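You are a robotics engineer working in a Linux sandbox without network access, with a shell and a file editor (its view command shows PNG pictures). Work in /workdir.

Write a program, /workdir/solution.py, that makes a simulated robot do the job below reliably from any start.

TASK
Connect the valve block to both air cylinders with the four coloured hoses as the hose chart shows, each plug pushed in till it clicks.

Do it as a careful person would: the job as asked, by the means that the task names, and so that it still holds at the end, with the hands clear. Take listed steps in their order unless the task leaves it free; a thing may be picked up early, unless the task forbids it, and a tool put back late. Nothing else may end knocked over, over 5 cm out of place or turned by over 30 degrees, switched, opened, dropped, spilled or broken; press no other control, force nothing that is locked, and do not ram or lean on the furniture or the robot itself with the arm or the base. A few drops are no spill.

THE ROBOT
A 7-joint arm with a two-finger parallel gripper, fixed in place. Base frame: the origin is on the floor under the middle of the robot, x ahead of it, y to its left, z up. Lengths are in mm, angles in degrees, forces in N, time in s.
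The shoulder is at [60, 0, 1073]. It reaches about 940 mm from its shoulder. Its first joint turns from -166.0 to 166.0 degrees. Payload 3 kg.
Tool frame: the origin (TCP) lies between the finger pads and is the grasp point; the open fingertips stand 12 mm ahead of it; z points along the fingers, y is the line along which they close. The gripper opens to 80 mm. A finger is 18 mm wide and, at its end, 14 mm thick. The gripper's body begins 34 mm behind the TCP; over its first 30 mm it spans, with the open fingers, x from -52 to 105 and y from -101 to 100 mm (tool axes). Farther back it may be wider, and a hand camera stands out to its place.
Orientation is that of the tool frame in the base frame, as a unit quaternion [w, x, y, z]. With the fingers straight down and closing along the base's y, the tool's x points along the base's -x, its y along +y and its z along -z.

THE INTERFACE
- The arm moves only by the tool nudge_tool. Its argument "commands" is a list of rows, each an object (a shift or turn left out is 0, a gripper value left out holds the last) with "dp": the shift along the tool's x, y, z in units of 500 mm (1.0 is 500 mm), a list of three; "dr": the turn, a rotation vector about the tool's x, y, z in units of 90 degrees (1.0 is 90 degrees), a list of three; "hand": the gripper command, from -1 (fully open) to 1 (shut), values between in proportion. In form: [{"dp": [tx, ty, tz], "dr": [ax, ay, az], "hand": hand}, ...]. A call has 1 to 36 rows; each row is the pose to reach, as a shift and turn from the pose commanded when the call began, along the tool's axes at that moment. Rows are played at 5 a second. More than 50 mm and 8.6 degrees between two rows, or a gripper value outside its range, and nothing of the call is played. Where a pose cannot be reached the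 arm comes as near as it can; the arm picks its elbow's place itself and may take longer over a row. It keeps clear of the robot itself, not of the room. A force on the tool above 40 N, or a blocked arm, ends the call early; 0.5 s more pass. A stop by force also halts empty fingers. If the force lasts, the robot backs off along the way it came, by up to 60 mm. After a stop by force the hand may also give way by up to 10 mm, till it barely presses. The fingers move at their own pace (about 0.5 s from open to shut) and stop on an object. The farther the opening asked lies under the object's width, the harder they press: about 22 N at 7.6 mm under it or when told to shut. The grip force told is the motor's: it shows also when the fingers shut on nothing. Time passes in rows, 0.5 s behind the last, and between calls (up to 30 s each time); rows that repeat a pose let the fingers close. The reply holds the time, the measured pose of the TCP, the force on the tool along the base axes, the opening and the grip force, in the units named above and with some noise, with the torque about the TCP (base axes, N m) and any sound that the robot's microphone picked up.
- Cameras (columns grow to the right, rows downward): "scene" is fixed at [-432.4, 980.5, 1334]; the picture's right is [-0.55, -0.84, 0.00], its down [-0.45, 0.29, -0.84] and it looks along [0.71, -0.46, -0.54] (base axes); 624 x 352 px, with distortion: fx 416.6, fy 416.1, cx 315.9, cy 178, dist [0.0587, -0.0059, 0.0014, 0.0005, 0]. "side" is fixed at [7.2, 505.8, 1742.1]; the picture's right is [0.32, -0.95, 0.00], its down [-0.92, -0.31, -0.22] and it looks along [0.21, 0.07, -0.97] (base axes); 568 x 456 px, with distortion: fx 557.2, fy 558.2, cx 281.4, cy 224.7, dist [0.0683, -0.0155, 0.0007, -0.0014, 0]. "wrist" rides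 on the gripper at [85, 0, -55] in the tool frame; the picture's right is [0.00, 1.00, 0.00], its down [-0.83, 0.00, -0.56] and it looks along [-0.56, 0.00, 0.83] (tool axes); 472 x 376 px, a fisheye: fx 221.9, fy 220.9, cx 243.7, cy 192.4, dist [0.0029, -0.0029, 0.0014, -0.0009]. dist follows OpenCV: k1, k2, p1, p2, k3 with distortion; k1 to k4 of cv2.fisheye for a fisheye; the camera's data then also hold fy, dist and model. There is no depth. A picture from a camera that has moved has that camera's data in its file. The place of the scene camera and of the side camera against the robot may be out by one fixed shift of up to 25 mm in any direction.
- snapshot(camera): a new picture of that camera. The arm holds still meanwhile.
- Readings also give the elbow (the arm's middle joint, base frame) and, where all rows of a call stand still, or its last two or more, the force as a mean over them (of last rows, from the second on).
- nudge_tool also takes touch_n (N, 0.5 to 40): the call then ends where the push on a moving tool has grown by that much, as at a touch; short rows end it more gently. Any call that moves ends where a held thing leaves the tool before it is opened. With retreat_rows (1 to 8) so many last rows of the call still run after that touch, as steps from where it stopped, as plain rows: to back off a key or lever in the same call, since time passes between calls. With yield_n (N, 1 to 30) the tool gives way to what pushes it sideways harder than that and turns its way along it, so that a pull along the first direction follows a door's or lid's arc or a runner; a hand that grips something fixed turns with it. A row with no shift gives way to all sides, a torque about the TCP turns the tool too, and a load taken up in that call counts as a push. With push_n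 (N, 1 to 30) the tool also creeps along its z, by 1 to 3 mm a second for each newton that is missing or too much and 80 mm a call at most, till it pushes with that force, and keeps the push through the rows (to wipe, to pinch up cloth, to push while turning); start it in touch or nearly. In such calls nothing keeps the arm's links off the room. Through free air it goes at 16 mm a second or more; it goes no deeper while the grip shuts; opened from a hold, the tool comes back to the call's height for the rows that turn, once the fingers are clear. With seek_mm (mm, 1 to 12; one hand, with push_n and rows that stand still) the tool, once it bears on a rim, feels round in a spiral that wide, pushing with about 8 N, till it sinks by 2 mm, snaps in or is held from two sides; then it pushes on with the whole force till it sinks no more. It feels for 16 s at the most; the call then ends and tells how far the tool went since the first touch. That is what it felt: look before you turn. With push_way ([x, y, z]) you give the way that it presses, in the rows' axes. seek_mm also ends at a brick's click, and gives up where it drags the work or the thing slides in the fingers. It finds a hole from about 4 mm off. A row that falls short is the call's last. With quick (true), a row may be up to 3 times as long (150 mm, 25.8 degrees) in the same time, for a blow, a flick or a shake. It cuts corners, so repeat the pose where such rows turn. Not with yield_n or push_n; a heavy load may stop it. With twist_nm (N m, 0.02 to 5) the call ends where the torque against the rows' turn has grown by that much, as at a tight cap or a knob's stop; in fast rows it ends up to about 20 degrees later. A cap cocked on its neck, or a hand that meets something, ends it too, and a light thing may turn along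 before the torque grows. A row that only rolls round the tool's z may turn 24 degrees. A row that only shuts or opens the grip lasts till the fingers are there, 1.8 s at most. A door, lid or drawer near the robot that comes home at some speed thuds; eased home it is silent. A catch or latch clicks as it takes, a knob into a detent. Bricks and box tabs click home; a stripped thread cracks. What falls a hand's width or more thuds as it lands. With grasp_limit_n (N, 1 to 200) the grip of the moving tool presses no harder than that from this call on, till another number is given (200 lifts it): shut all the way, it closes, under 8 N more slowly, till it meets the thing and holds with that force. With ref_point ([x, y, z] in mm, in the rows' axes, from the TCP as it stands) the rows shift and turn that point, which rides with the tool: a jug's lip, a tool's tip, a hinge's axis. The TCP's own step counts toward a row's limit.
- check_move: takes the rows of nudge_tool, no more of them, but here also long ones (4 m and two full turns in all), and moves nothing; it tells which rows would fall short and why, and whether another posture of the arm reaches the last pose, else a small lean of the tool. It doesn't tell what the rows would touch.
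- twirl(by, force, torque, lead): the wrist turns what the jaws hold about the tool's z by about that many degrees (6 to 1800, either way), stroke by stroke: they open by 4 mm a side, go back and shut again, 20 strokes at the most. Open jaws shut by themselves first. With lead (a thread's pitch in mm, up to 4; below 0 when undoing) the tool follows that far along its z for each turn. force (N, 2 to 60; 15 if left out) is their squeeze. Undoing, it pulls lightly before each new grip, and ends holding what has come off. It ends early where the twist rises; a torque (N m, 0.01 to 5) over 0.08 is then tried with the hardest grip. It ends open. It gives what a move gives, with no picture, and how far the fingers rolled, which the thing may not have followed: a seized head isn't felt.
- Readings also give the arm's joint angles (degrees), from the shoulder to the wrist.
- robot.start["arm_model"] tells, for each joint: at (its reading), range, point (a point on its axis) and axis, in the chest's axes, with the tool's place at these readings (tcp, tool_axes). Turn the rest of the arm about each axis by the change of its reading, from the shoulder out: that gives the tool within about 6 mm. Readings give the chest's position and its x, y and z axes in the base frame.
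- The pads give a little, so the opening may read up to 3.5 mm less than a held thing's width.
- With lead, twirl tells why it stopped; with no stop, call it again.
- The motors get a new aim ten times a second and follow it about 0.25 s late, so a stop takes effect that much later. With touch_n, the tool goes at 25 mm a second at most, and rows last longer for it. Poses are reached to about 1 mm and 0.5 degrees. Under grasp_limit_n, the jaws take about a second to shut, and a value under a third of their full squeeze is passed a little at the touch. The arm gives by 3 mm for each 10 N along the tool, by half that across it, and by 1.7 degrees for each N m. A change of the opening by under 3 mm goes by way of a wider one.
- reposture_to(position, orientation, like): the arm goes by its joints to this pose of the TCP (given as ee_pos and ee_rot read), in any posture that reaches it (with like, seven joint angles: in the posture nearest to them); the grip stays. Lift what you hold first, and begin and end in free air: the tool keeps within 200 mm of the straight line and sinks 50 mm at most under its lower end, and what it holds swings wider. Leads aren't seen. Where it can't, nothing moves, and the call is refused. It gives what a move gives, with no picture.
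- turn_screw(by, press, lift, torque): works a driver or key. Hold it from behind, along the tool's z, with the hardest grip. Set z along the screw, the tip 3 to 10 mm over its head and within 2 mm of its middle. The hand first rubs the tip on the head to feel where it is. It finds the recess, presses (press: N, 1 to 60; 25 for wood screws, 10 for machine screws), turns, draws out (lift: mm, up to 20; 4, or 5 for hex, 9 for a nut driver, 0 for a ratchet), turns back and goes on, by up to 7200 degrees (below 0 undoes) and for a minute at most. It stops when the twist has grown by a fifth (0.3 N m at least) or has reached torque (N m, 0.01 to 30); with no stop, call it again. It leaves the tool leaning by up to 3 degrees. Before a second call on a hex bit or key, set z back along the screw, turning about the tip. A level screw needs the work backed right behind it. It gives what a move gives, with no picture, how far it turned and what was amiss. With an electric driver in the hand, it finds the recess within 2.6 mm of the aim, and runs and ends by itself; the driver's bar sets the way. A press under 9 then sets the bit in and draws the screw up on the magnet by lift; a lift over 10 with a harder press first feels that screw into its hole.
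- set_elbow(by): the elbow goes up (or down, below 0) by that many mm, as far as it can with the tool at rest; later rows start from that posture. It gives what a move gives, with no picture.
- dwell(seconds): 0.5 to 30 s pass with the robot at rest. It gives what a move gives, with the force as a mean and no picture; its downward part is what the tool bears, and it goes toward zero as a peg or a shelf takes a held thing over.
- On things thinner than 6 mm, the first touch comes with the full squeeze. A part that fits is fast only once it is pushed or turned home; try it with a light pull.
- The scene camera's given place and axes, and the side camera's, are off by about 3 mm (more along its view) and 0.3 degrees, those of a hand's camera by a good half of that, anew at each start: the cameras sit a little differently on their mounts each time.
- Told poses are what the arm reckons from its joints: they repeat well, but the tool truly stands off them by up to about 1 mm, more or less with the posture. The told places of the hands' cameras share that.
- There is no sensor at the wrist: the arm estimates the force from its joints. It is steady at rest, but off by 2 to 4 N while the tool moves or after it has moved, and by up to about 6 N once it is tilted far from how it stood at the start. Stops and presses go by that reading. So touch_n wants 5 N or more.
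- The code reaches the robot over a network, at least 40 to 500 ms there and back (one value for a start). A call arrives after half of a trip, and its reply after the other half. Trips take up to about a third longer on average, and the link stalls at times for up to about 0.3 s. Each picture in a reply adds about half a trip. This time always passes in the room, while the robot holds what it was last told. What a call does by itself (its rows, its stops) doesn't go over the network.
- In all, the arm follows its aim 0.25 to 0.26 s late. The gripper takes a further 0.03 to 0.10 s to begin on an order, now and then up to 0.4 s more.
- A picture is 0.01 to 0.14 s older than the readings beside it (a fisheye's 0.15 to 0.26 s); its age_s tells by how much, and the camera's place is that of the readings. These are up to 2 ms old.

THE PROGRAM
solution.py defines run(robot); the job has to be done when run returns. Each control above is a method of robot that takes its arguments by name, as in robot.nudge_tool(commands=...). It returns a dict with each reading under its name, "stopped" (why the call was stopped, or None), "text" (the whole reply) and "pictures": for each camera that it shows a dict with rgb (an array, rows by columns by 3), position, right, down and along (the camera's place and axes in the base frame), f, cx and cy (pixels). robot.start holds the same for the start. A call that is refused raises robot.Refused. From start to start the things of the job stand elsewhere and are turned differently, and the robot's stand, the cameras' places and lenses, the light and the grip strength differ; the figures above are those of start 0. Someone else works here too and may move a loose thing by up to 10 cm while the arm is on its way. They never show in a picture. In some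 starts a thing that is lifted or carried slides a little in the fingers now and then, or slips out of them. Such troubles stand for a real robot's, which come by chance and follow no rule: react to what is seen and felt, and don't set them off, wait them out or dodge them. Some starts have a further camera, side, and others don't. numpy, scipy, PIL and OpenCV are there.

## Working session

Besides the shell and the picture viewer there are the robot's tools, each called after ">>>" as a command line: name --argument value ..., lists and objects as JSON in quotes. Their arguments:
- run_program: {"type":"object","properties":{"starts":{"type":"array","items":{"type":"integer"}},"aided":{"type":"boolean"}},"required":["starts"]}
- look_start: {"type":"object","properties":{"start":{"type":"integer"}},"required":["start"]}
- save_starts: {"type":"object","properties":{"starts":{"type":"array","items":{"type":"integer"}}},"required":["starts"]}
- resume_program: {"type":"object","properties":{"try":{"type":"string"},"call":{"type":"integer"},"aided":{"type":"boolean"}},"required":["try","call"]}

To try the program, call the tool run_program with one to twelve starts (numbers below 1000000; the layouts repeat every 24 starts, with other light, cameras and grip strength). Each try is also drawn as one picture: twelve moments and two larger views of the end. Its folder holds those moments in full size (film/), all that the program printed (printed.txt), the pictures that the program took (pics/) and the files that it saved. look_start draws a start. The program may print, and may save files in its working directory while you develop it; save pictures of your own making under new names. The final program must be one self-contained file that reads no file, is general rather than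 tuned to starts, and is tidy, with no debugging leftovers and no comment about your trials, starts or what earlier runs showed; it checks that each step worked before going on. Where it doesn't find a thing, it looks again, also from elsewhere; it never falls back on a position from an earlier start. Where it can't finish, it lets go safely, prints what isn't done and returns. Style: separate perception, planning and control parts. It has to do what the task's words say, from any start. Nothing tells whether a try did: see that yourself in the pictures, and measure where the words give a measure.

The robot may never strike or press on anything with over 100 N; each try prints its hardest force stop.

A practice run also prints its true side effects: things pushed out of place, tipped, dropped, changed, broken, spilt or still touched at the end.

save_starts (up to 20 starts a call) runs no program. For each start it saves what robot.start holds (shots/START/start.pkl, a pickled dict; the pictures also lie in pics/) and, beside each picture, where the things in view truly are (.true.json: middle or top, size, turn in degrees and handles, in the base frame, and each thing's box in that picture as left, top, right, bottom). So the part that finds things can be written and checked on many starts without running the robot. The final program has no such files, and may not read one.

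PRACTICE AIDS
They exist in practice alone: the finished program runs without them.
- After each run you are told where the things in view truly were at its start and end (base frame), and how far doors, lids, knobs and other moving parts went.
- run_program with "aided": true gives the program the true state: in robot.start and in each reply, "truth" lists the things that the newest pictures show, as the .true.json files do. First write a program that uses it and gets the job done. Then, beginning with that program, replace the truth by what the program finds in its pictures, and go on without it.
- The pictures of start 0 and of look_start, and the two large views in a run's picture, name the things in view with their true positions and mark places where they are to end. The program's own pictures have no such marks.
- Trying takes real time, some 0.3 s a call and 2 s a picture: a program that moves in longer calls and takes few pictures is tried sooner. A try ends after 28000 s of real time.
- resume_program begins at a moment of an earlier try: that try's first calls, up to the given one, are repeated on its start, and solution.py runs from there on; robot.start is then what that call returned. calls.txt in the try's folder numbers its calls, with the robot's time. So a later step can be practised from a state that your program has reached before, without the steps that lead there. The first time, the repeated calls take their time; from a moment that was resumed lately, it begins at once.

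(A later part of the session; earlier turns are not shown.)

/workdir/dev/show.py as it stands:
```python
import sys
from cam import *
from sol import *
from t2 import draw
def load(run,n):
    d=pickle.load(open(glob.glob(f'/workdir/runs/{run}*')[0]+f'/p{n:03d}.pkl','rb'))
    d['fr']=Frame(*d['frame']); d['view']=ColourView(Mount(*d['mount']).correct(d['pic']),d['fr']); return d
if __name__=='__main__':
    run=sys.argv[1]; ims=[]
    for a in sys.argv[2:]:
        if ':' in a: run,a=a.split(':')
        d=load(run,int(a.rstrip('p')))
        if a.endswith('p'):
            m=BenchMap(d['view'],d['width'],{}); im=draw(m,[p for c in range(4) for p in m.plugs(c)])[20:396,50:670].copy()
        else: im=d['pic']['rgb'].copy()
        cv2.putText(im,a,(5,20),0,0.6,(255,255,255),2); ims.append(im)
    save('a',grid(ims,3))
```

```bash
            if line: print(line)
            line=f'p{pic} '+(l.split('-> ')[-1] if full else f"{l.count(':')}in"); last=''
        elif l.startswith('rig'): print(l[:62])
        elif l.startswith('take_hold'):
            m=re.search(r'H(-?\d+)@P\[(-?\d+)\.\d, (-?\d+).*?\]/(-?\d+)/0c(\d+) (\d)',l); line+=f' {"RGBY"[int(m[6])]}hold{m[1]}@{m[2]},{m[3]}/{m[4]}c{m[5]}'
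        if '!!' in l:
            t=l.split('!! ')[1][:60]
            if t!=last: line+=' !! '+t
            last=t
        elif l.startswith('look_at'): line+=' '+re.sub(r'\.\d([,\]]) ?',r'\1',l.split('[_ ')[-1][:-1])
        elif l.startswith('look_in_hand'): line+=' h'+'/'.join(re.findall(r'f(\d\.\d+) (\S+)\d\]',l)[0])
        elif l.startswith('push_in'): line+=' IN' if 'True' in l else ' MISS'
        elif l.startswith('take('): line+=' t'+l.split('-> ')[1][:-1]
        elif l.startswith('carry'): m=re.findall(r'P\[(-?\d+)\.\d, (-?\d+).*?\]/(-?\d+)',l); line+=f' to{m[0][0]},{m[0][1]}/{m[1][2]}'
        elif 'check_move' in l: line+=' [unreach]'
        elif 'refused' in l: line+=' [refused]'
        elif ' repos' in l: line+=' [repos]'
        elif ' pop' in l: line+=' POP'
        elif 'thud' in l: line+=' THUD'
        elif 'stopped' in l and 'changed by as' not in l: line+=' STOP:'+l[-40:]
    print(line)
P
Q
dev/build.sh; cd dev; sed -i "s/BenchMap(d\['view'\],d\['width'\])/BenchMap(d['view'],d['width'],{})/" show.py t11.py; sed -i 's/\[:376,50:670\]/[20:396,50:670]/' show.py; cat > t12.py <<'P'
from show import *
import time
W=[3,2,2,3,0,1,1,0]
for run,n in (('021_start35',5),('021_start27',5),('021_start27',52),('021_start31',54),('021_start41',86),('022_start34',5),('022_start29',5)):
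    d=load(run,n); v=d['view']; seated={p:q for p in PORTS if (q:=seated_plug(v,p,W[p]))}
    t=time.time()
    m=BenchMap(v,d['width'],seated); P=[p for c in range(4) for p in m.plugs(c)]
    print(run,n,sorted(seated),[f'{COLOURS[p.colour][0]}{p.centre[0]:.0f},{p.centre[1]:.0f}/{p.fit:.2f}' for p in P])
    sc=Scene(W,m,P,seated)
    for c in range(4):
        if len(sc.free_ports(c))==2:
            h=bend_holds(sc,c,[])[0]; L=landings(sc,c)[0]; print('   ',COLOURS[c],h.behind,h.pose.position.round(),round(h.pose.yaw),round(h.cost),'|',L.centre[:2],L.yaw,round(L.cost))
    print('   next',next_hose(sc,None,[0]*4,[]),round(time.time()-t,1))
P
python3 t12.py
```

```text
021_start35 5 [] ['r-102,194/0.89', 'r-67,270/0.88', 'r-253,271/0.67', 'r-258,288/0.66', 'g-116,102/0.93', 'g-89,25/0.95', 'b-59,-20/0.93', 'b-104,-101/0.87', 'y-56,-198/0.89', 'y-36,-114/0.89']
    red 196.0 [-98. 285.  13.] -21 12 | [-115. -255.] 0.0 97
    green 196.0 [-283.  -10.   13.] -63 11 | [-115. -255.] 0.0 162
    blue 216.0 [-202.   50.   13.] -68 20 | [-85. 120.] 0.0 226
    yellow 196.0 [-229.  -99.   13.] -109 14 | [-85. 120.] 0.0 223
   next 0 3.5
021_start27 5 [] ['r-112,169/0.88', 'r-156,242/0.86', 'g-75,100/0.95', 'g-36,174/0.94', 'b-105,-19/0.97', 'b-144,55/0.97', 'y-137,-169/0.90', 'y-98,-243/0.90', 'y-235,-313/0.64', 'y-263,-316/0.57']
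    red 196.0 [-298.  103.   13.] -65 12 | [ -85. -105.] 20.0 19
    green 228.0 [-221.  170.   13.] -104 26 | [ -85. -100.] 20.0 16
    blue 200.0 [-291.  -77.   13.] -61 13 | [-85.  15.] 0.0 17
    yellow 196.0 [-282. -300.   13.] -63 11 | [-100.   50.] 0.0 201
   next 2 3.6
021_start27 52 [0, 1, 2, 3, 4, 5] ['r-104,133/0.89', 'g-99,112/0.81', 'b0,162/0.93', 'y-119,44/0.62', 'y-126,128/0.57']
   next 0 1.0
021_start31 54 [1, 2, 4, 5, 6, 7] ['r-80,-78/0.56', 'g-1,-162/0.85', 'g-130,-91/0.70', 'g-119,-103/0.56', 'b1,161/0.93', 'y-49,-227/0.91', 'y-47,-143/0.92']
    yellow 196.0 [-241. -183.   13.] -95 13 | [-85. 210.] 0.0 18
   next 3 1.8
021_start41 86 [2, 4, 5, 6, 7] ['g-2,-162/0.85', 'b-60,-137/0.71', 'y-172,-250/0.93', 'y-107,-283/0.92', 'y-308,-251/0.75']
    yellow 196.0 [-301. -315.   13.] -35 12 | [-85. 130.] 0.0 2
   next 2 1.8
022_start34 5 [] ['r-181,91/0.93', 'r-176,180/0.92', 'r-357,131/0.56', 'g-63,82/0.95', 'g-48,164/0.93', 'b-69,-124/0.95', 'b-66,-40/0.93', 'y-93,-206/0.93', 'y-74,-288/0.91', 'y-250,-317/0.59']
    red 196.0 [-361.  129.    6.] -83 19 | [-115.   15.] 0.0 181
    green 196.0 [-246.  154.   13.] -87 12 | [-100.   35.] 0.0 70
    blue 196.0 [-260.  -75.   13.] -94 13 | [-85.   5.] 0.0 19
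    yellow 196.0 [-268. -295.   13.] -78 12 | [-85. 245.] 0.0 28
   next 2 3.6
022_start29 5 [] ['r-152,142/0.94', 'r-200,211/0.92', 'r-324,119/0.55', 'g-90,4/0.96', 'g-73,-73/0.95', 'b-85,-123/0.95', 'b-59,-38/0.95', 'y-143,-220/0.91', 'y-178,-144/0.90', 'y-305,-284/0.68']
    red 140.0 [-284.   50.   13.] 17 35 | [ -85. -230.] 0.0 78
    green 104.0 [-197.  -95.   13.] 17 49 | [-100.   35.] -20.0 86
    blue 272.0 [-197.  -38.   13.] 3 43 | [-85. 100.] 0.0 0
    yellow 196.0 [-205. -158.   13.] 22 14 | [-85. 100.] 0.0 4
   next 3 3.6
```

>>> run_program --starts '[27,30,31,35,41,34]'

```text
start 27: the program ran to its end; ended at 257 s after 150 calls; force stops 0; side effects: none; picture: runs/023_start27/film.png
truly, at the start (base frame, mm): red air hose middle [386.0, 426.0, 743.0]; red plug middle [464.0, 522.0, 746.0], turned -59.0 degrees; red plug middle [508.0, 449.0, 746.0], turned -59.0 degrees; green air hose middle [470.0, 461.0, 744.0]; green plug middle [584.0, 453.0, 746.0], turned -118.0 degrees; green plug middle [545.0, 379.0, 746.0], turned -118.0 degrees; blue air hose middle [393.0, 245.0, 743.0]; blue plug middle [476.0, 336.0, 746.0], turned -62.0 degrees; blue plug middle [515.0, 262.0, 746.0], turned -62.0 degrees; yellow air hose middle [401.0, 22.0, 743.0]; yellow plug middle [484.0, 113.0, 746.0], turned -62.0 degrees; yellow plug middle [523.0, 39.0, 746.0], turned -62.0 degrees
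truly, at the end (base frame, mm): red air hose middle [500.0, 159.0, 758.0]; red plug middle [606.0, 261.0, 776.0], turned -90.0 degrees; red plug middle [606.0, 55.0, 776.0], turned -90.0 degrees; green air hose middle [463.0, 453.0, 743.0]; green plug middle [584.0, 453.0, 747.0], turned -113.0 degrees; green plug middle [538.0, 374.0, 747.0], turned -115.0 degrees; blue air hose middle [423.0, 303.0, 743.0]; blue plug middle [538.0, 349.0, 747.0], turned -88.0 degrees; blue plug middle [539.0, 275.0, 746.0], turned -81.0 degrees; yellow air hose middle [401.0, 22.0, 743.0]; yellow plug middle [484.0, 113.0, 747.0], turned -62.0 degrees; yellow plug middle [523.0, 39.0, 746.0], turned -62.0 degrees; hose chart middle [843.0, 329.0, 873.0], turned -98.0 degrees
Trying again: a move ended early (out of reach).
Trying again: a move ended early (out of reach).
Trying again: a move ended early (out of reach).
Trying again: a move ended early (out of reach).
Trying again: a move ended early (out of reach).
Trying again: a move ended early (out of reach).
Trying again: a move ended early (out of reach).
Trying again: a move ended early (out of reach).
Trying again: a move ended early (out of reach).
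Trying again: a move ended early (out of reach).
Trying again: a move ended early (out of reach).
Trying again: a move ended early (out of reach).
Trying again: a move ended early (out of reach).
Trying again: a move ended early (out of reach).
Trying again: a move ended early (out of reach).
Trying again: a move ended early (out of reach).
Trying again: a move ended early (out of reach).
Trying again: a move ended early (out of reach).
Trying again: a move ended early (out of reach).
Trying again: a move ended early (out of reach).
Trying again: a move ended early (out of reach).
Trying again: a move ended early (out of reach).
Trying again: a move ended early (out of reach).
Trying again: a move ended early (out of reach).
Trying again: a move ended early (out of reach).
Not done: too many steps went wrong.

start 30: the program ran to its end; ended at 646 s after 320 calls; force stops 0; side effects: none; picture: runs/023_start30/film.png
truly, at the start (base frame, mm): red air hose middle [-2.0, 643.0, 743.0]; red plug middle [88.0, 728.0, 746.0], turned -67.0 degrees; red plug middle [121.0, 651.0, 746.0], turned -66.0 degrees; green air hose middle [147.0, 574.0, 743.0]; green plug middle [223.0, 671.0, 746.0], turned -57.0 degrees; green plug middle [268.0, 601.0, 746.0], turned -57.0 degrees; blue air hose middle [222.0, 426.0, 743.0]; blue plug middle [284.0, 533.0, 746.0], turned -50.0 degrees; blue plug middle [338.0, 469.0, 746.0], turned -50.0 degrees; yellow air hose middle [328.0, 332.0, 743.0]; yellow plug middle [394.0, 436.0, 746.0], turned -52.0 degrees; yellow plug middle [446.0, 370.0, 746.0], turned -52.0 degrees; worn collet middle [-106.0, 785.0, 759.0], turned -45.0 degrees
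truly, at the end (base frame, mm): red air hose middle [311.0, 466.0, 761.0]; red plug middle [314.0, 613.0, 776.0], turned -45.0 degrees; red plug middle [460.0, 468.0, 776.0], turned -45.0 degrees; green air hose middle [309.0, 464.0, 758.0]; green plug middle [341.0, 586.0, 776.0], turned -45.0 degrees; green plug middle [403.0, 524.0, 776.0], turned -45.0 degrees; blue air hose middle [148.0, 618.0, 757.0]; blue plug middle [198.0, 729.0, 776.0], turned -45.0 degrees; blue plug middle [261.0, 667.0, 776.0], turned -45.0 degrees; yellow air hose middle [140.0, 637.0, 761.0]; yellow plug middle [142.0, 786.0, 776.0], turned -46.0 degrees; yellow plug middle [288.0, 640.0, 776.0], turned -45.0 degrees
All four hoses are connected.

start 31: the program ran to its end; ended at 587 s after 354 calls; force stops 0; side effects: none; picture: runs/023_start31/film.png
truly, at the start (base frame, mm): red air hose middle [200.0, 549.0, 744.0]; red plug middle [257.0, 642.0, 746.0], turned -56.0 degrees; red plug middle [313.0, 613.0, 746.0], turned -47.0 degrees; green air hose middle [264.0, 573.0, 744.0]; green plug middle [333.0, 679.0, 746.0], turned -50.0 degrees; green plug middle [380.0, 609.0, 746.0], turned -54.0 degrees; blue air hose middle [318.0, 487.0, 743.0]; blue plug middle [422.0, 550.0, 746.0], turned -76.0 degrees; blue plug middle [443.0, 469.0, 746.0], turned -79.0 degrees; yellow air hose middle [465.0, 391.0, 743.0]; yellow plug middle [520.0, 502.0, 746.0], turned -46.0 degrees; yellow plug middle [578.0, 441.0, 746.0], turned -46.0 degrees
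truly, at the end (base frame, mm): red air hose middle [453.0, 466.0, 758.0]; red plug middle [456.0, 613.0, 776.0], turned -45.0 degrees; red plug middle [602.0, 467.0, 776.0], turned -45.0 degrees; green air hose middle [435.0, 473.0, 759.0]; green plug middle [483.0, 586.0, 776.0], turned -45.0 degrees; green plug middle [545.0, 524.0, 776.0], turned -45.0 degrees; blue air hose middle [292.0, 616.0, 757.0]; blue plug middle [340.0, 729.0, 776.0], turned -45.0 degrees; blue plug middle [402.0, 667.0, 776.0], turned -45.0 degrees; yellow air hose middle [283.0, 638.0, 756.0]; yellow plug middle [284.0, 786.0, 776.0], turned -45.0 degrees; yellow plug middle [429.0, 640.0, 776.0], turned -45.0 degrees
All four hoses are connected.

start 35: the program ran to its end; ended at 390 s after 199 calls; force stops 0; side effects: none; picture: runs/023_start35/film.png
truly, at the start (base frame, mm): red air hose middle [430.0, 560.0, 743.0]; red plug middle [553.0, 550.0, 746.0], turned -115.0 degrees; red plug middle [518.0, 473.0, 746.0], turned -115.0 degrees; green air hose middle [409.0, 299.0, 743.0]; green plug middle [503.0, 382.0, 746.0], turned -66.0 degrees; green plug middle [530.0, 305.0, 747.0], turned -68.0 degrees; blue air hose middle [475.0, 297.0, 747.0]; blue plug middle [560.0, 259.0, 748.0], turned 78.0 degrees; blue plug middle [515.0, 178.0, 747.0], turned 8.0 degrees; yellow air hose middle [463.0, 162.0, 743.0]; yellow plug middle [582.0, 166.0, 746.0], turned -115.0 degrees; yellow plug middle [562.0, 82.0, 746.0], turned -110.0 degrees
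truly, at the end (base frame, mm): red air hose middle [392.0, 27.0, 743.0]; red plug middle [512.0, 59.0, 747.0], turned -97.0 degrees; red plug middle [503.0, -22.0, 747.0], turned -90.0 degrees; green air hose middle [462.0, 158.0, 751.0]; green plug middle [538.0, 222.0, 747.0], turned -93.0 degrees; green plug middle [606.0, 135.0, 776.0], turned -90.0 degrees; blue air hose middle [491.0, 382.0, 761.0]; blue plug middle [606.0, 337.0, 776.0], turned 90.0 degrees; blue plug middle [606.0, 425.0, 776.0], turned 90.0 degrees; yellow air hose middle [423.0, 469.0, 743.0]; yellow plug middle [537.0, 499.0, 747.0], turned -94.0 degrees; yellow plug middle [540.0, 442.0, 747.0], turned -84.0 degrees; hose chart middle [859.0, 252.0, 873.0], turned -86.0 degrees
Trying again: a move ended early (out of reach).
Trying again: a move ended early (out of reach).
Trying again: a move ended early (out of reach).
Trying again: a move ended early (out of reach).
Trying again: a move ended early (out of reach).
Trying again: a move ended early (out of reach).
Trying again: a move ended early (out of reach).
Trying again: a move ended early (out of reach).
Trying again: a move ended early (out of reach).
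Trying again: a move ended early (out of reach).
Trying again: a move ended early (out of reach).
Trying again: a move ended early (out of reach).
Trying again: a move ended early (out of reach).
Trying again: a move ended early (out of reach).
Trying again: a move ended early (out of reach).
Trying again: a move ended early (out of reach).
Trying again: a move ended early (out of reach).
Trying again: a move ended early (out of reach).
Trying again: a move ended early (out of reach).
Trying again: a move ended early (out of reach).
Trying again: a move ended early (out of reach).
Trying again: a move ended early (out of reach).
Not done: too many steps went wrong.

start 41: the program ran to its end; ended at 620 s after 326 calls; force stops 0; side effects: none; picture: runs/023_start41/film.png
truly, at the start (base frame, mm): red air hose middle [12.0, 661.0, 743.0]; red plug middle [5.0, 785.0, 746.0], turned -17.0 degrees; red plug middle [86.0, 760.0, 746.0], turned -17.0 degrees; green air hose middle [129.0, 526.0, 743.0]; green plug middle [126.0, 650.0, 746.0], turned -19.0 degrees; green plug middle [206.0, 623.0, 746.0], turned -19.0 degrees; blue air hose middle [230.0, 485.0, 743.0]; blue plug middle [256.0, 606.0, 746.0], turned -31.0 degrees; blue plug middle [327.0, 562.0, 746.0], turned -31.0 degrees; yellow air hose middle [243.0, 413.0, 745.0]; yellow plug middle [348.0, 474.0, 746.0], turned -81.0 degrees; yellow plug middle [367.0, 391.0, 746.0], turned -79.0 degrees
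truly, at the end (base frame, mm): red air hose middle [276.0, 501.0, 761.0]; red plug middle [279.0, 648.0, 776.0], turned -45.0 degrees; red plug middle [425.0, 503.0, 776.0], turned -45.0 degrees; green air hose middle [259.0, 508.0, 757.0]; green plug middle [306.0, 621.0, 775.0], turned -45.0 degrees; green plug middle [368.0, 559.0, 776.0], turned -45.0 degrees; blue air hose middle [111.0, 655.0, 758.0]; blue plug middle [163.0, 764.0, 776.0], turned -45.0 degrees; blue plug middle [225.0, 702.0, 776.0], turned -45.0 degrees; yellow air hose middle [106.0, 672.0, 764.0]; yellow plug middle [252.0, 675.0, 776.0], turned 135.0 degrees; yellow plug middle [107.0, 821.0, 776.0], turned 134.0 degrees
All four hoses are connected.

start 34: the program ran to its end; ended at 511 s after 320 calls; force stops 0; side effects: none; picture: runs/023_start34/film.png
truly, at the start (base frame, mm): red air hose middle [111.0, 565.0, 741.0]; red plug middle [167.0, 676.0, 747.0], turned -47.0 degrees; red plug middle [227.0, 610.0, 746.0], turned -49.0 degrees; green air hose middle [195.0, 656.0, 743.0]; green plug middle [268.0, 755.0, 746.0], turned -56.0 degrees; green plug middle [315.0, 686.0, 746.0], turned -57.0 degrees; blue air hose middle [343.0, 487.0, 743.0]; blue plug middle [399.0, 597.0, 746.0], turned -47.0 degrees; blue plug middle [456.0, 536.0, 746.0], turned -47.0 degrees; yellow air hose middle [472.0, 342.0, 743.0]; yellow plug middle [498.0, 463.0, 746.0], turned -32.0 degrees; yellow plug middle [570.0, 418.0, 746.0], turned -32.0 degrees
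truly, at the end (base frame, mm): red air hose middle [418.0, 500.0, 763.0]; red plug middle [566.0, 503.0, 776.0], turned 134.0 degrees; red plug middle [421.0, 648.0, 776.0], turned 135.0 degrees; green air hose middle [396.0, 512.0, 758.0]; green plug middle [448.0, 622.0, 776.0], turned -45.0 degrees; green plug middle [510.0, 559.0, 776.0], turned -45.0 degrees; blue air hose middle [254.0, 654.0, 757.0]; blue plug middle [305.0, 764.0, 776.0], turned -45.0 degrees; blue plug middle [367.0, 702.0, 776.0], turned -45.0 degrees; yellow air hose middle [244.0, 675.0, 761.0]; yellow plug middle [248.0, 821.0, 776.0], turned -45.0 degrees; yellow plug middle [394.0, 675.0, 776.0], turned -46.0 degrees
All four hoses are connected.
```

```bash
cd /workdir; dev/brief.sh 023 | cut -c1-260; for s in 27 35; do grep -n "survey.*!!\|!! a move" runs/023_start$s/log.txt | head -1; n=$(grep -n "!! a move" runs/023_start$s/log.txt | head -1 | cut -d: -f1); sed -n "$((n-5)),$((n+4))p" runs/023_start$s/log.txt | cut -c1-150; done
```

```text
== 023_start27
rig [617.7, 282.4, 739.3] 0.11 mount [-0.6, 0.5, 0.5] [ 0.16 -
 [repos]
p5 0in t-0.1 Bhold196@-294,-74/-62c12 to-53,15/-90
p7 0in t0.8 Rhold196@-298,103/-62c12 to-53,-95/-90
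p9 0in t-0.1 Rhold196@-274,-95/-85c12 to-53,-95/-90
p11 0in red[-85,-61]/-7/f0.99 t-0.3 h0.81/-51.0 h0.83/-50.7 IN [repos]
p15 1in red[-78,-127]/-7/f0.99 t-0.1 h0.81/-49.7 h0.84/-50.9 IN
p18 0in !! a move ended early (out of reach)
p18 0in !! a move ended early (out of reach)
p18 0in !! a move ended early (out of reach)
p18 0in !! a move ended early (out of reach)
p18 0in !! a move ended early (out of reach)
p18 0in !! a move ended early (out of reach)
p18 0in !! a move ended early (out of reach)
p18 0in !! a move ended early (out of reach)
p18 0in !! a move ended early (out of reach)
p18 0in !! a move ended early (out of reach)
p18 0in !! a move ended early (out of reach)
p18 0in !! a move ended early (out of reach)
p18 0in !! a move ended early (out of reach)
p18 0in !! a move ended early (out of reach)
p18 0in !! a move ended early (out of reach)
p18 0in !! a move ended early (out of reach)
p18 0in !! a move ended early (out of reach)
p18 0in !! a move ended early (out of reach)
p18 0in !! a move ended early (out of reach)
p18 0in !! a move ended early (out of reach)
p18 0in !! a move ended early (out of reach)
p18 0in !! a move ended early (out of reach)
p18 0in !! a move ended early (out of reach)
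p18 0in !! a move ended early (out of reach)
p18 0in !! a move ended early (out of reach)
== 023_start30
rig [309.6, 634.6, 739.8] 45.07 mount [-0.1, 0.7, -3.4] [ 0.04
 [repos] [repos]
p5 0in t0.2 Ghold196@-236,86/-97c13 to-53,25/-90
p7 0in t0.7 Ghold196@-272,26/-89c13 to-53,25/-90
p9 0in green[-80,65]/-4/f0.98 t-0.3 h0.82/-49.6 h0.86/-50.8 IN
p13 1in green[-88,-39]/7/f0.80 t-0.0 Ghold120@-222,-17/-57c47 to-75,-95/0
p17 1in green[-85,-88]/5/f0.99 t-0.2 h0.87/-51.5 h0.86/-50.9 IN
p21 2in t-0.4 Bhold196@-288,-82/-94c13 to-53,65/-90
p23 2in blue[-83,121]/4/f0.99 t-0.1 h0.86/-50.5 h0.85/-50.8 IN
p27 3in blue[-77,34]/-12/f0.99 t-0.0 h0.86/-49.9 h0.86/-50.6 IN
p31 4in t-0.3 Yhold196@-277,-220/-100c13 to-53,15/-90 [repos]
p33 4in t-0.3 Rhold196@-289,248/-107c13 to-53,-230/-90
p35 4in t-0.0 Yhold196@-271,13/-88c13 to-53,220/-90
p37 4in yellow[-80,181]/0/f0.99 t-0.2 h0.85/-50.6 h0.85/-51.1 IN
p41 5in yellow[-81,244]/43/f0.99 t-0.1 Yhold-22@-81,244/43c4 to-130,225/0
p43 5in yellow[-95,225]/39/f0.99 t-0.8 h0.90/-48.9 h0.86/-48.0 IN
p47 6in t-0.1 Rhold196@-272,-224/-97c13 to-53,-230/-90
p49 6in t0.3 Rhold204@-271,-238/-76c15 to-53,-230/-90
p51 6in red[-83,-203]/-9/f0.99 t-0.2 h0.86/-51.4 h0.83/-51.3 IN
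p55 7in red[-92,-268]/-50/f0.99 t0.3 h0.90/-51.0 h0.85/-51.6 IN
p59 8in
== 023_start31
rig [450.6, 635.6, 740.3] 44.95 mount [-0.2, 0.0, 3.5] [ 0.02 
 [repos]
p5 0in t-0.2 Yhold196@-240,-182/-96c13 to-68,220/-90
p9 0in t0.3 Rhold196@-317,104/-81c15 to-53,-195/-90
p13 0in t-0.1 Bhold196@-264,31/-122c14 to-53,-45/-90
p17 0in t-0.3 Rhold196@-275,-193/-90c13 to-53,-135/-90
p21 0in red[-81,-141]/14/f0.99 t-0.3 h0.84/-50.8 h0.84/-50.7 IN
p27 1in red[-87,-79]/22/f0.99 t-0.4 Rhold28@-133,-99/26c14 to-90,-105/0
p32 1in red[-102,-84]/28/f0.98 t0.0 Rhold28@-146,-108/31c15 to-90,-135/0
p37 1in red[-95,-121]/16/f0.99 t-0.3 h0.85/-49.9 h0.83/-50.0 IN
p43 2in t-0.4 Yhold196@-287,212/-84c12 to-53,195/-90
p45 2in t-0.2 Ghold196@-253,107/-97c13 to-53,-130/-90
p47 2in green[-80,-100]/-7/f0.99 t-0.2 h0.85/-51.6 h0.84/-51.1 IN
p51 3in green[-82,-174]/-4/f0.98 t-0.2 h0.85/-50.9 h0.85/-50.8 IN
p55 4in t-0.6 Yhold196@-273,195/-91c13 to-53,120/-90
p57 4in yellow[-84,89]/10/f0.99 t0.3 h0.85/-51.0 h0.85/-50.2 IN
p61 5in yellow[-80,146]/-10/f0.98 t-0.4 h0.83/-51.0 h0.85/-51.4 IN
p65 6in t-0.1 Bhold196@-274,-42/-90c13 to-53,115/-90
p67 6in blue[-81,107]/15/f0.99 t-0.5 h0.85/-50.0 h0.84/-49.9 IN
p71 7in blue[-81,163]/-2/f0.99 t0.2 h0.85/-50.9 h0.84/-50.1 IN
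p75 8in
== 023_start34
rig [415.0, 669.9, 739.7] 44.79 mount [-0.3, 1.9, -1.2] [ 0.12
 [repos]
p5 0in t-0.0 Bhold196@-259,-76/-93c13 to-53,5/-90
p7 0in blue[-83,37]/-6/f0.99 t-0.5 h0.86/-49.6 h0.83/-49.3 IN
p11 1in blue[-77,-20]/-27/f0.98 t-0.5 h0.88/-49.4 h0.85/-49.6 IN
p15 2in t0.4 Ghold196@-245,152/-88c13 to-53,-100/-90
p17 2in green[-75,-65]/-5/f0.99 t0.0 h0.85/-49.1 h0.83/-48.2 IN
p21 3in green[-96,-175]/-19/f0.97 t-0.6 h0.90/-47.7 h0.86/-46.2 IN
p25 4in t0.4 Yhold196@-266,-295/-82c12 to-53,15/-90
p27 4in t-0.3 Rhold196@-314,223/42c17 to-53,-220/-90
p29 4in t0.2 Yhold196@-275,28/-88c13 to-83,205/-90
p31 4in yellow[-115,247]/-4/f0.99 t-0.6 h0.85/-48.5 h0.85/-48.4 IN
p35 5in yellow[-86,159]/-11/f0.98 t0.2 Yhold40@-147,170/-13c16 to-90,100/0
p38 5in yellow[-98,71]/-27/f0.98 t-0.2 Yhold32@-147,95/-32c11 to-120,100/0
p41 5in yellow[-155,69]/-48/f0.89 t0.1 Yhold12@-177,95/-52c18 to-90,10/0
p44 5in yellow[-106,-4]/-32/f0.98 t0.3 h0.89/-49.9 h0.85/-48.2 IN
p48 6in t0.4 Rhold196@-275,-212/-98c13 to-53,-220/-90
p50 6in t0.1 Rhold204@-274,-227/-78c15 to-53,-220/-90
p52 6in red[-80,-207]/-13/f0.98 t-0.3 h0.87/-49.5 h0.82/-49.7 IN
p56 7in red[-98,-273]/-53/f0.99 t-0.2 h0.91/-50.2 h0.84/-50.0 IN
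p60 8in
== 023_start35
rig [618.5, 279.2, 740.2] -0.08 mount [1.4, -0.6, -2.5] [-0.14
 [repos] [repos]
p5 0in t0.2 Rhold196@-260,304/-113c14 to-83,-255/-90 [repos]
p7 0in t-0.1 Yhold196@-227,-99/-107c14 to-53,185/-90
p9 0in t0.1 Ghold196@-281,-10/-64c11 to-53,-100/-90
p11 0in t-0.2 Bhold196@-260,26/42c15 to-53,85/-90
p13 0in blue[-77,113]/-6/f0.99 t0.3 h0.84/-52.9 h0.84/-52.4 IN
p18 1in blue[-80,33]/-15/f0.99 t-0.3 h0.84/-52.1 h0.85/-52.4 IN
p23 2in t0.7 Ghold196@-279,-61/-95c13 to-53,-100/-90
p26 2in green[-84,-143]/3/f0.99 t-0.2 h0.84/-52.3 h0.84/-51.4 IN
p29 0in !! a move ended early (out of reach)
p29 0in !! a move ended early (out of reach)
p29 0in !! a move ended early (out of reach)
p29 0in !! a move ended early (out of reach)
p29 0in !! a move ended early (out of reach)
p29 0in !! a move ended early (out of reach)
p29 0in !! a move ended early (out of reach)
p29 0in !! a move ended early (out of reach)
p29 0in !! a move ended early (out of reach)
p29 0in !! a move ended early (out of reach)
p29 0in !! a move ended early (out of reach)
p29 0in !! a move ended early (out of reach)
p29 0in !! a move ended early (out of reach)
p29 0in !! a move ended early (out of reach)
p29 0in !! a move ended early (out of reach)
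p29 0in !! a move ended early (out of reach)
p29 0in !! a move ended early (out of reach)
p29 0in !! a move ended early (out of reach)
p29 0in !! a move ended early (out of reach)
p29 0in !! a move ended early (out of reach)
p29 0in !! a move ended early (out of reach)
p29 0in !! a move ended early (out of reach)
== 023_start41
rig [273.0, 670.8, 739.8] 44.88 mount [-0.1, 0.8, -1.4] [ 0.14
 [refused] [refused] [unreach] [repos] [repos] [repos] [repos] [repos] [repos] [repos] [repos]
p5 0in t-0.1 Ghold196@-274,-35/-56c11 to-83,30/-90
p7 0in green[-117,-14]/2/f0.99 t-0.0 h0.83/-49.3 h0.83/-49.5 IN
p11 1in green[-111,63]/44/f0.98 t0.3 h0.89/-51.0 h0.84/-50.3 IN
p15 2in t0.0 Bhold192@-238,-120/-76c13 to-53,100/-90
p19 2in blue[-81,80]/8/f0.99 t-0.2 h0.86/-51.0 h0.83/-50.8 IN
p25 3in blue[-72,152]/13/f0.99 t-0.9 h0.87/-50.7 h0.85/-50.9 IN
p31 4in t0.2 Rhold196@-258,138/-65c11 to-53,-220/-90
p35 4in t-0.1 Yhold196@-167,17/-19c12 to-83,220/-90
p37 4in t-0.3 Rhold196@-275,-202/-93c13 to-53,-225/-90
p39 4in red[-90,-210]/-17/f0.98 t0.1 h0.86/-50.4 h0.81/-49.7 IN
p43 5in red[-78,-252]/-44/f0.99 t0.2 Rhold-18@-81,-249/-44c4 to-130,-225/0
p45 5in red[-91,-226]/-42/f0.99 t0.2 Rhold-22@-91,-226/-42c0 to-130,-195/0
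p47 5in red[-96,-195]/-31/f0.98 t-0.2 h0.87/-50.2 h0.83/-49.5 IN
p51 6in t-0.3 Yhold196@-303,217/-85c14 to-83,220/-90
p53 6in t-0.4 Yhold204@-300,234/-105c18 to-83,220/-90
p55 6in yellow[-110,183]/4/f0.99 t-0.6 h0.84/-51.0 h0.83/-50.3 IN
p59 7in yellow[-126,272]/59/f0.99 t-0.3 h0.91/-51.8 h0.85/-51.2 IN
p63 8in
127:survey([]) !! a move ended early (out of reach)
  #97 t195 nudge 2 P[-18.1, -226.6, 45.3]/-0/25 F[1, 1, 1] w12.0 q[8, 34, -10, 118, -124, -7, -54]  
  #98 t196 nudge 3 P[-18.1, -226.5, 45.2]/0/25 F[1, 1, -2] w24.0 q[9, 34, -12, 118, -124, -7, -54]  
  #99 t198 nudge 5 P[-43.1, -226.3, 120.3]/-0/25 F[2, 2, 0] w24.0 q[32, 26, -36, 124, -124, -17, -50]  
connect([red[-78.8, -127.3]/-7/f0.99 P[-82.3, -126.9, 16.1]/-7/25 7]) -> None
  #100 t200 nudge 8 P[-138.8, -81.3, 201.1]/-0/17 F[1, 1, 0] w24.0 q[73, 20, -52, 119, -164, -33, 13]  
survey([]) !! a move ended early (out of reach)
  #101 t201 nudge 3 P[-139.4, -81.1, 200.4]/-0/18 F[0, 1, -1] w24.0 q[74, 20, -52, 120, -165, -32, 14]  
  #102 t202 nudge 4 P[-140.5, -80.1, 201.7]/-0/18 F[2, 1, 0] w24.0 q[75, 20, -52, 120, -165, -33, 15]  
survey([]) !! a move ended early (out of reach)
  #103 t204 nudge 3 P[-140.4, -80.1, 201.7]/-0/18 F[2, 2, 0] w24.0 q[75, 20, -52, 120, -165, -33, 15]  
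196:survey([]) !! a move ended early (out of reach)
  #152 t330 nudge 2 P[-17.2, -144.5, 45.6]/0/25 F[-1, 0, 0] w11.8 q[33, 38, -28, 116, -111, -12, -53]  
  #153 t332 nudge 3 P[-17.8, -145.5, 45.7]/-0/25 F[-2, -1, 0] w23.7 q[33, 38, -28, 117, -110, -12, -52]  
  #154 t334 nudge 5 P[-43.3, -145.1, 120.0]/-0/25 F[-1, -1, 0] w23.7 q[56, 34, -52, 120, -118, -23, -41]  
connect([green[-84.5, -143.1]/3/f0.99 P[-88.0, -143.3, 16.1]/3/25 6]) -> None
  #155 t335 nudge 7 P[-131.3, -59.9, 193.7]/-0/18 F[-2, 0, 0] w23.7 q[72, 23, -49, 116, -163, -33, 16]  
survey([]) !! a move ended early (out of reach)
  #156 t337 nudge 3 P[-131.2, -59.8, 193.6]/-0/18 F[-2, 0, 0] w23.7 q[72, 23, -49, 116, -163, -33, 16]  
  #157 t338 nudge 4 P[-131.2, -59.8, 193.7]/-0/18 F[-2, 0, 0] w23.7 q[72, 23, -49, 116, -163, -33, 16]  
survey([]) !! a move ended early (out of reach)
  #158 t339 nudge 3 P[-131.8, -60.6, 193.0]/0/18 F[-1, 0, -1] w23.7 q[72, 23, -49, 116, -164, -33, 16]  
```

```bash
cd /workdir; python3 - <<'P'
import re,glob,numpy as np
for run in sorted(glob.glob('runs/023*'))+sorted(glob.glob('runs/021*')):
    Q=[];S=[];last=None
    for l in open(run+'/log.txt'):
        m=re.search(r'P\[(.*?)\]/(\S+)/(\S+) .* q\[(.*?)\]',l)
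        if m:
            q=eval(m[4]); p=eval(m[1]); Q.append(q)
            if abs(p[1])<3 and p[2]>200 and m[3] in('12','17'): S.append(('R' if 'repos' in l else '')+','.join(map(str,q[:3]+q[4:6])))
    Q=np.array(Q[12:]); print(run[5:],Q.min(0),Q.max(0)); 
    if '023' in run: print('   ',' | '.join(S[:12]))
P
```

```text
023_start27 [ -78  -15  -65  118 -165  -33 -145] [ 92  43 116 168  24  43  19]
    13,-13,27,-3,34 | 9,-13,30,-2,34 | -1,-14,41,3,33 | 0,-14,40,2,33 | -4,-15,44,6,33 | -78,22,116,-43,43 | R58,-12,-19,-20,35
023_start30 [ -52  -35  -19   67 -109   -1 -169] [103  65 142 164  59  59 -11]
    -20,21,99,-42,44 | -24,14,102,-33,39 | R71,-3,7,-11,34 | 72,-3,6,-11,34 | 70,-3,8,-10,34 | 54,-3,24,-10,34 | 48,-4,31,-9,34 | 36,-4,42,-7,34 | 21,-6,58,-2,33 | 17,-6,61,-2,34 | 10,-9,69,3,34 | -24,14,102,-32,39
023_start31 [ -26    9   17   65  -86    2 -176] [ 54  70  80 146 -17  74  -5]
    7,7,57,-16,35 | 6,8,58,-18,35 | -11,18,76,-34,39 | -8,14,72,-28,38 | -7,13,71,-26,37 | -12,19,77,-35,40 | -11,17,76,-33,39 | -8,14,72,-28,37 | -5,12,69,-25,37 | 0,9,64,-21,36 | -4,11,68,-24,36 | 2,9,61,-19,36
023_start34 [ -33   11   21   53 -101   16 -141] [ 58  78  84 145 -12  70 -13]
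    13,12,56,-24,38 | 16,11,53,-23,37 | 10,14,60,-27,39 | 8,14,61,-28,39 | 5,16,65,-30,40 | 8,14,61,-28,39 | 7,15,63,-29,39 | 3,17,67,-33,40 | -4,27,76,-45,46 | -5,28,77,-46,46 | -7,30,79,-50,48 | -6,29,78,-48,47
023_start35 [  13  -27 -102   96 -165  -33 -197] [135  86  10 174 102  86  20]
    -74,27,113,-47,46 | -73,28,112,-48,47 | R58,-12,-20,-20,36 | 135,76,-102,74,75 | R60,-12,-21,-20,35 | 68,-12,-30,-23,36 | 63,-12,-25,-22,36 | 44,-11,-6,-15,35 | 33,-11,6,-12,34 | 45,-11,-6,-16,35
023_start41 [ -38   -9   16   59 -163   10 -161] [ 74  74  94 162  21  60  10]
    24,3,59,-16,37 | 26,3,56,-16,36 | 12,6,72,-21,38 | 11,6,72,-21,38 | 13,4,70,-19,37 | -2,25,87,-46,47 | -1,24,86,-44,47 | -1,23,86,-44,46 | 8,8,76,-24,38 | 3,10,80,-28,39 | 8,8,76,-24,39 | 0,16,84,-36,42
021_start27 [-119  -55  -53   86 -130  -23 -164] [ 56  71 152 171  80  63  74]
021_start31 [ -16   11   11   80  -86    5 -179] [ 64  63  57 143 -12  58  40]
021_start35 [-138  -70 -144   87 -146  -20 -194] [162  63 157 174  32  76  99]
021_start41 [ -92  -72   17   62 -163  -30 -182] [ 77  79 164 165  48  63  88]
```

```bash
cd /workdir/dev; python3 show.py 023_start30 7 13 33 49 59 023_start34:31 35 023_start41:53 023_start31:27
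```

```text
(no output)
```

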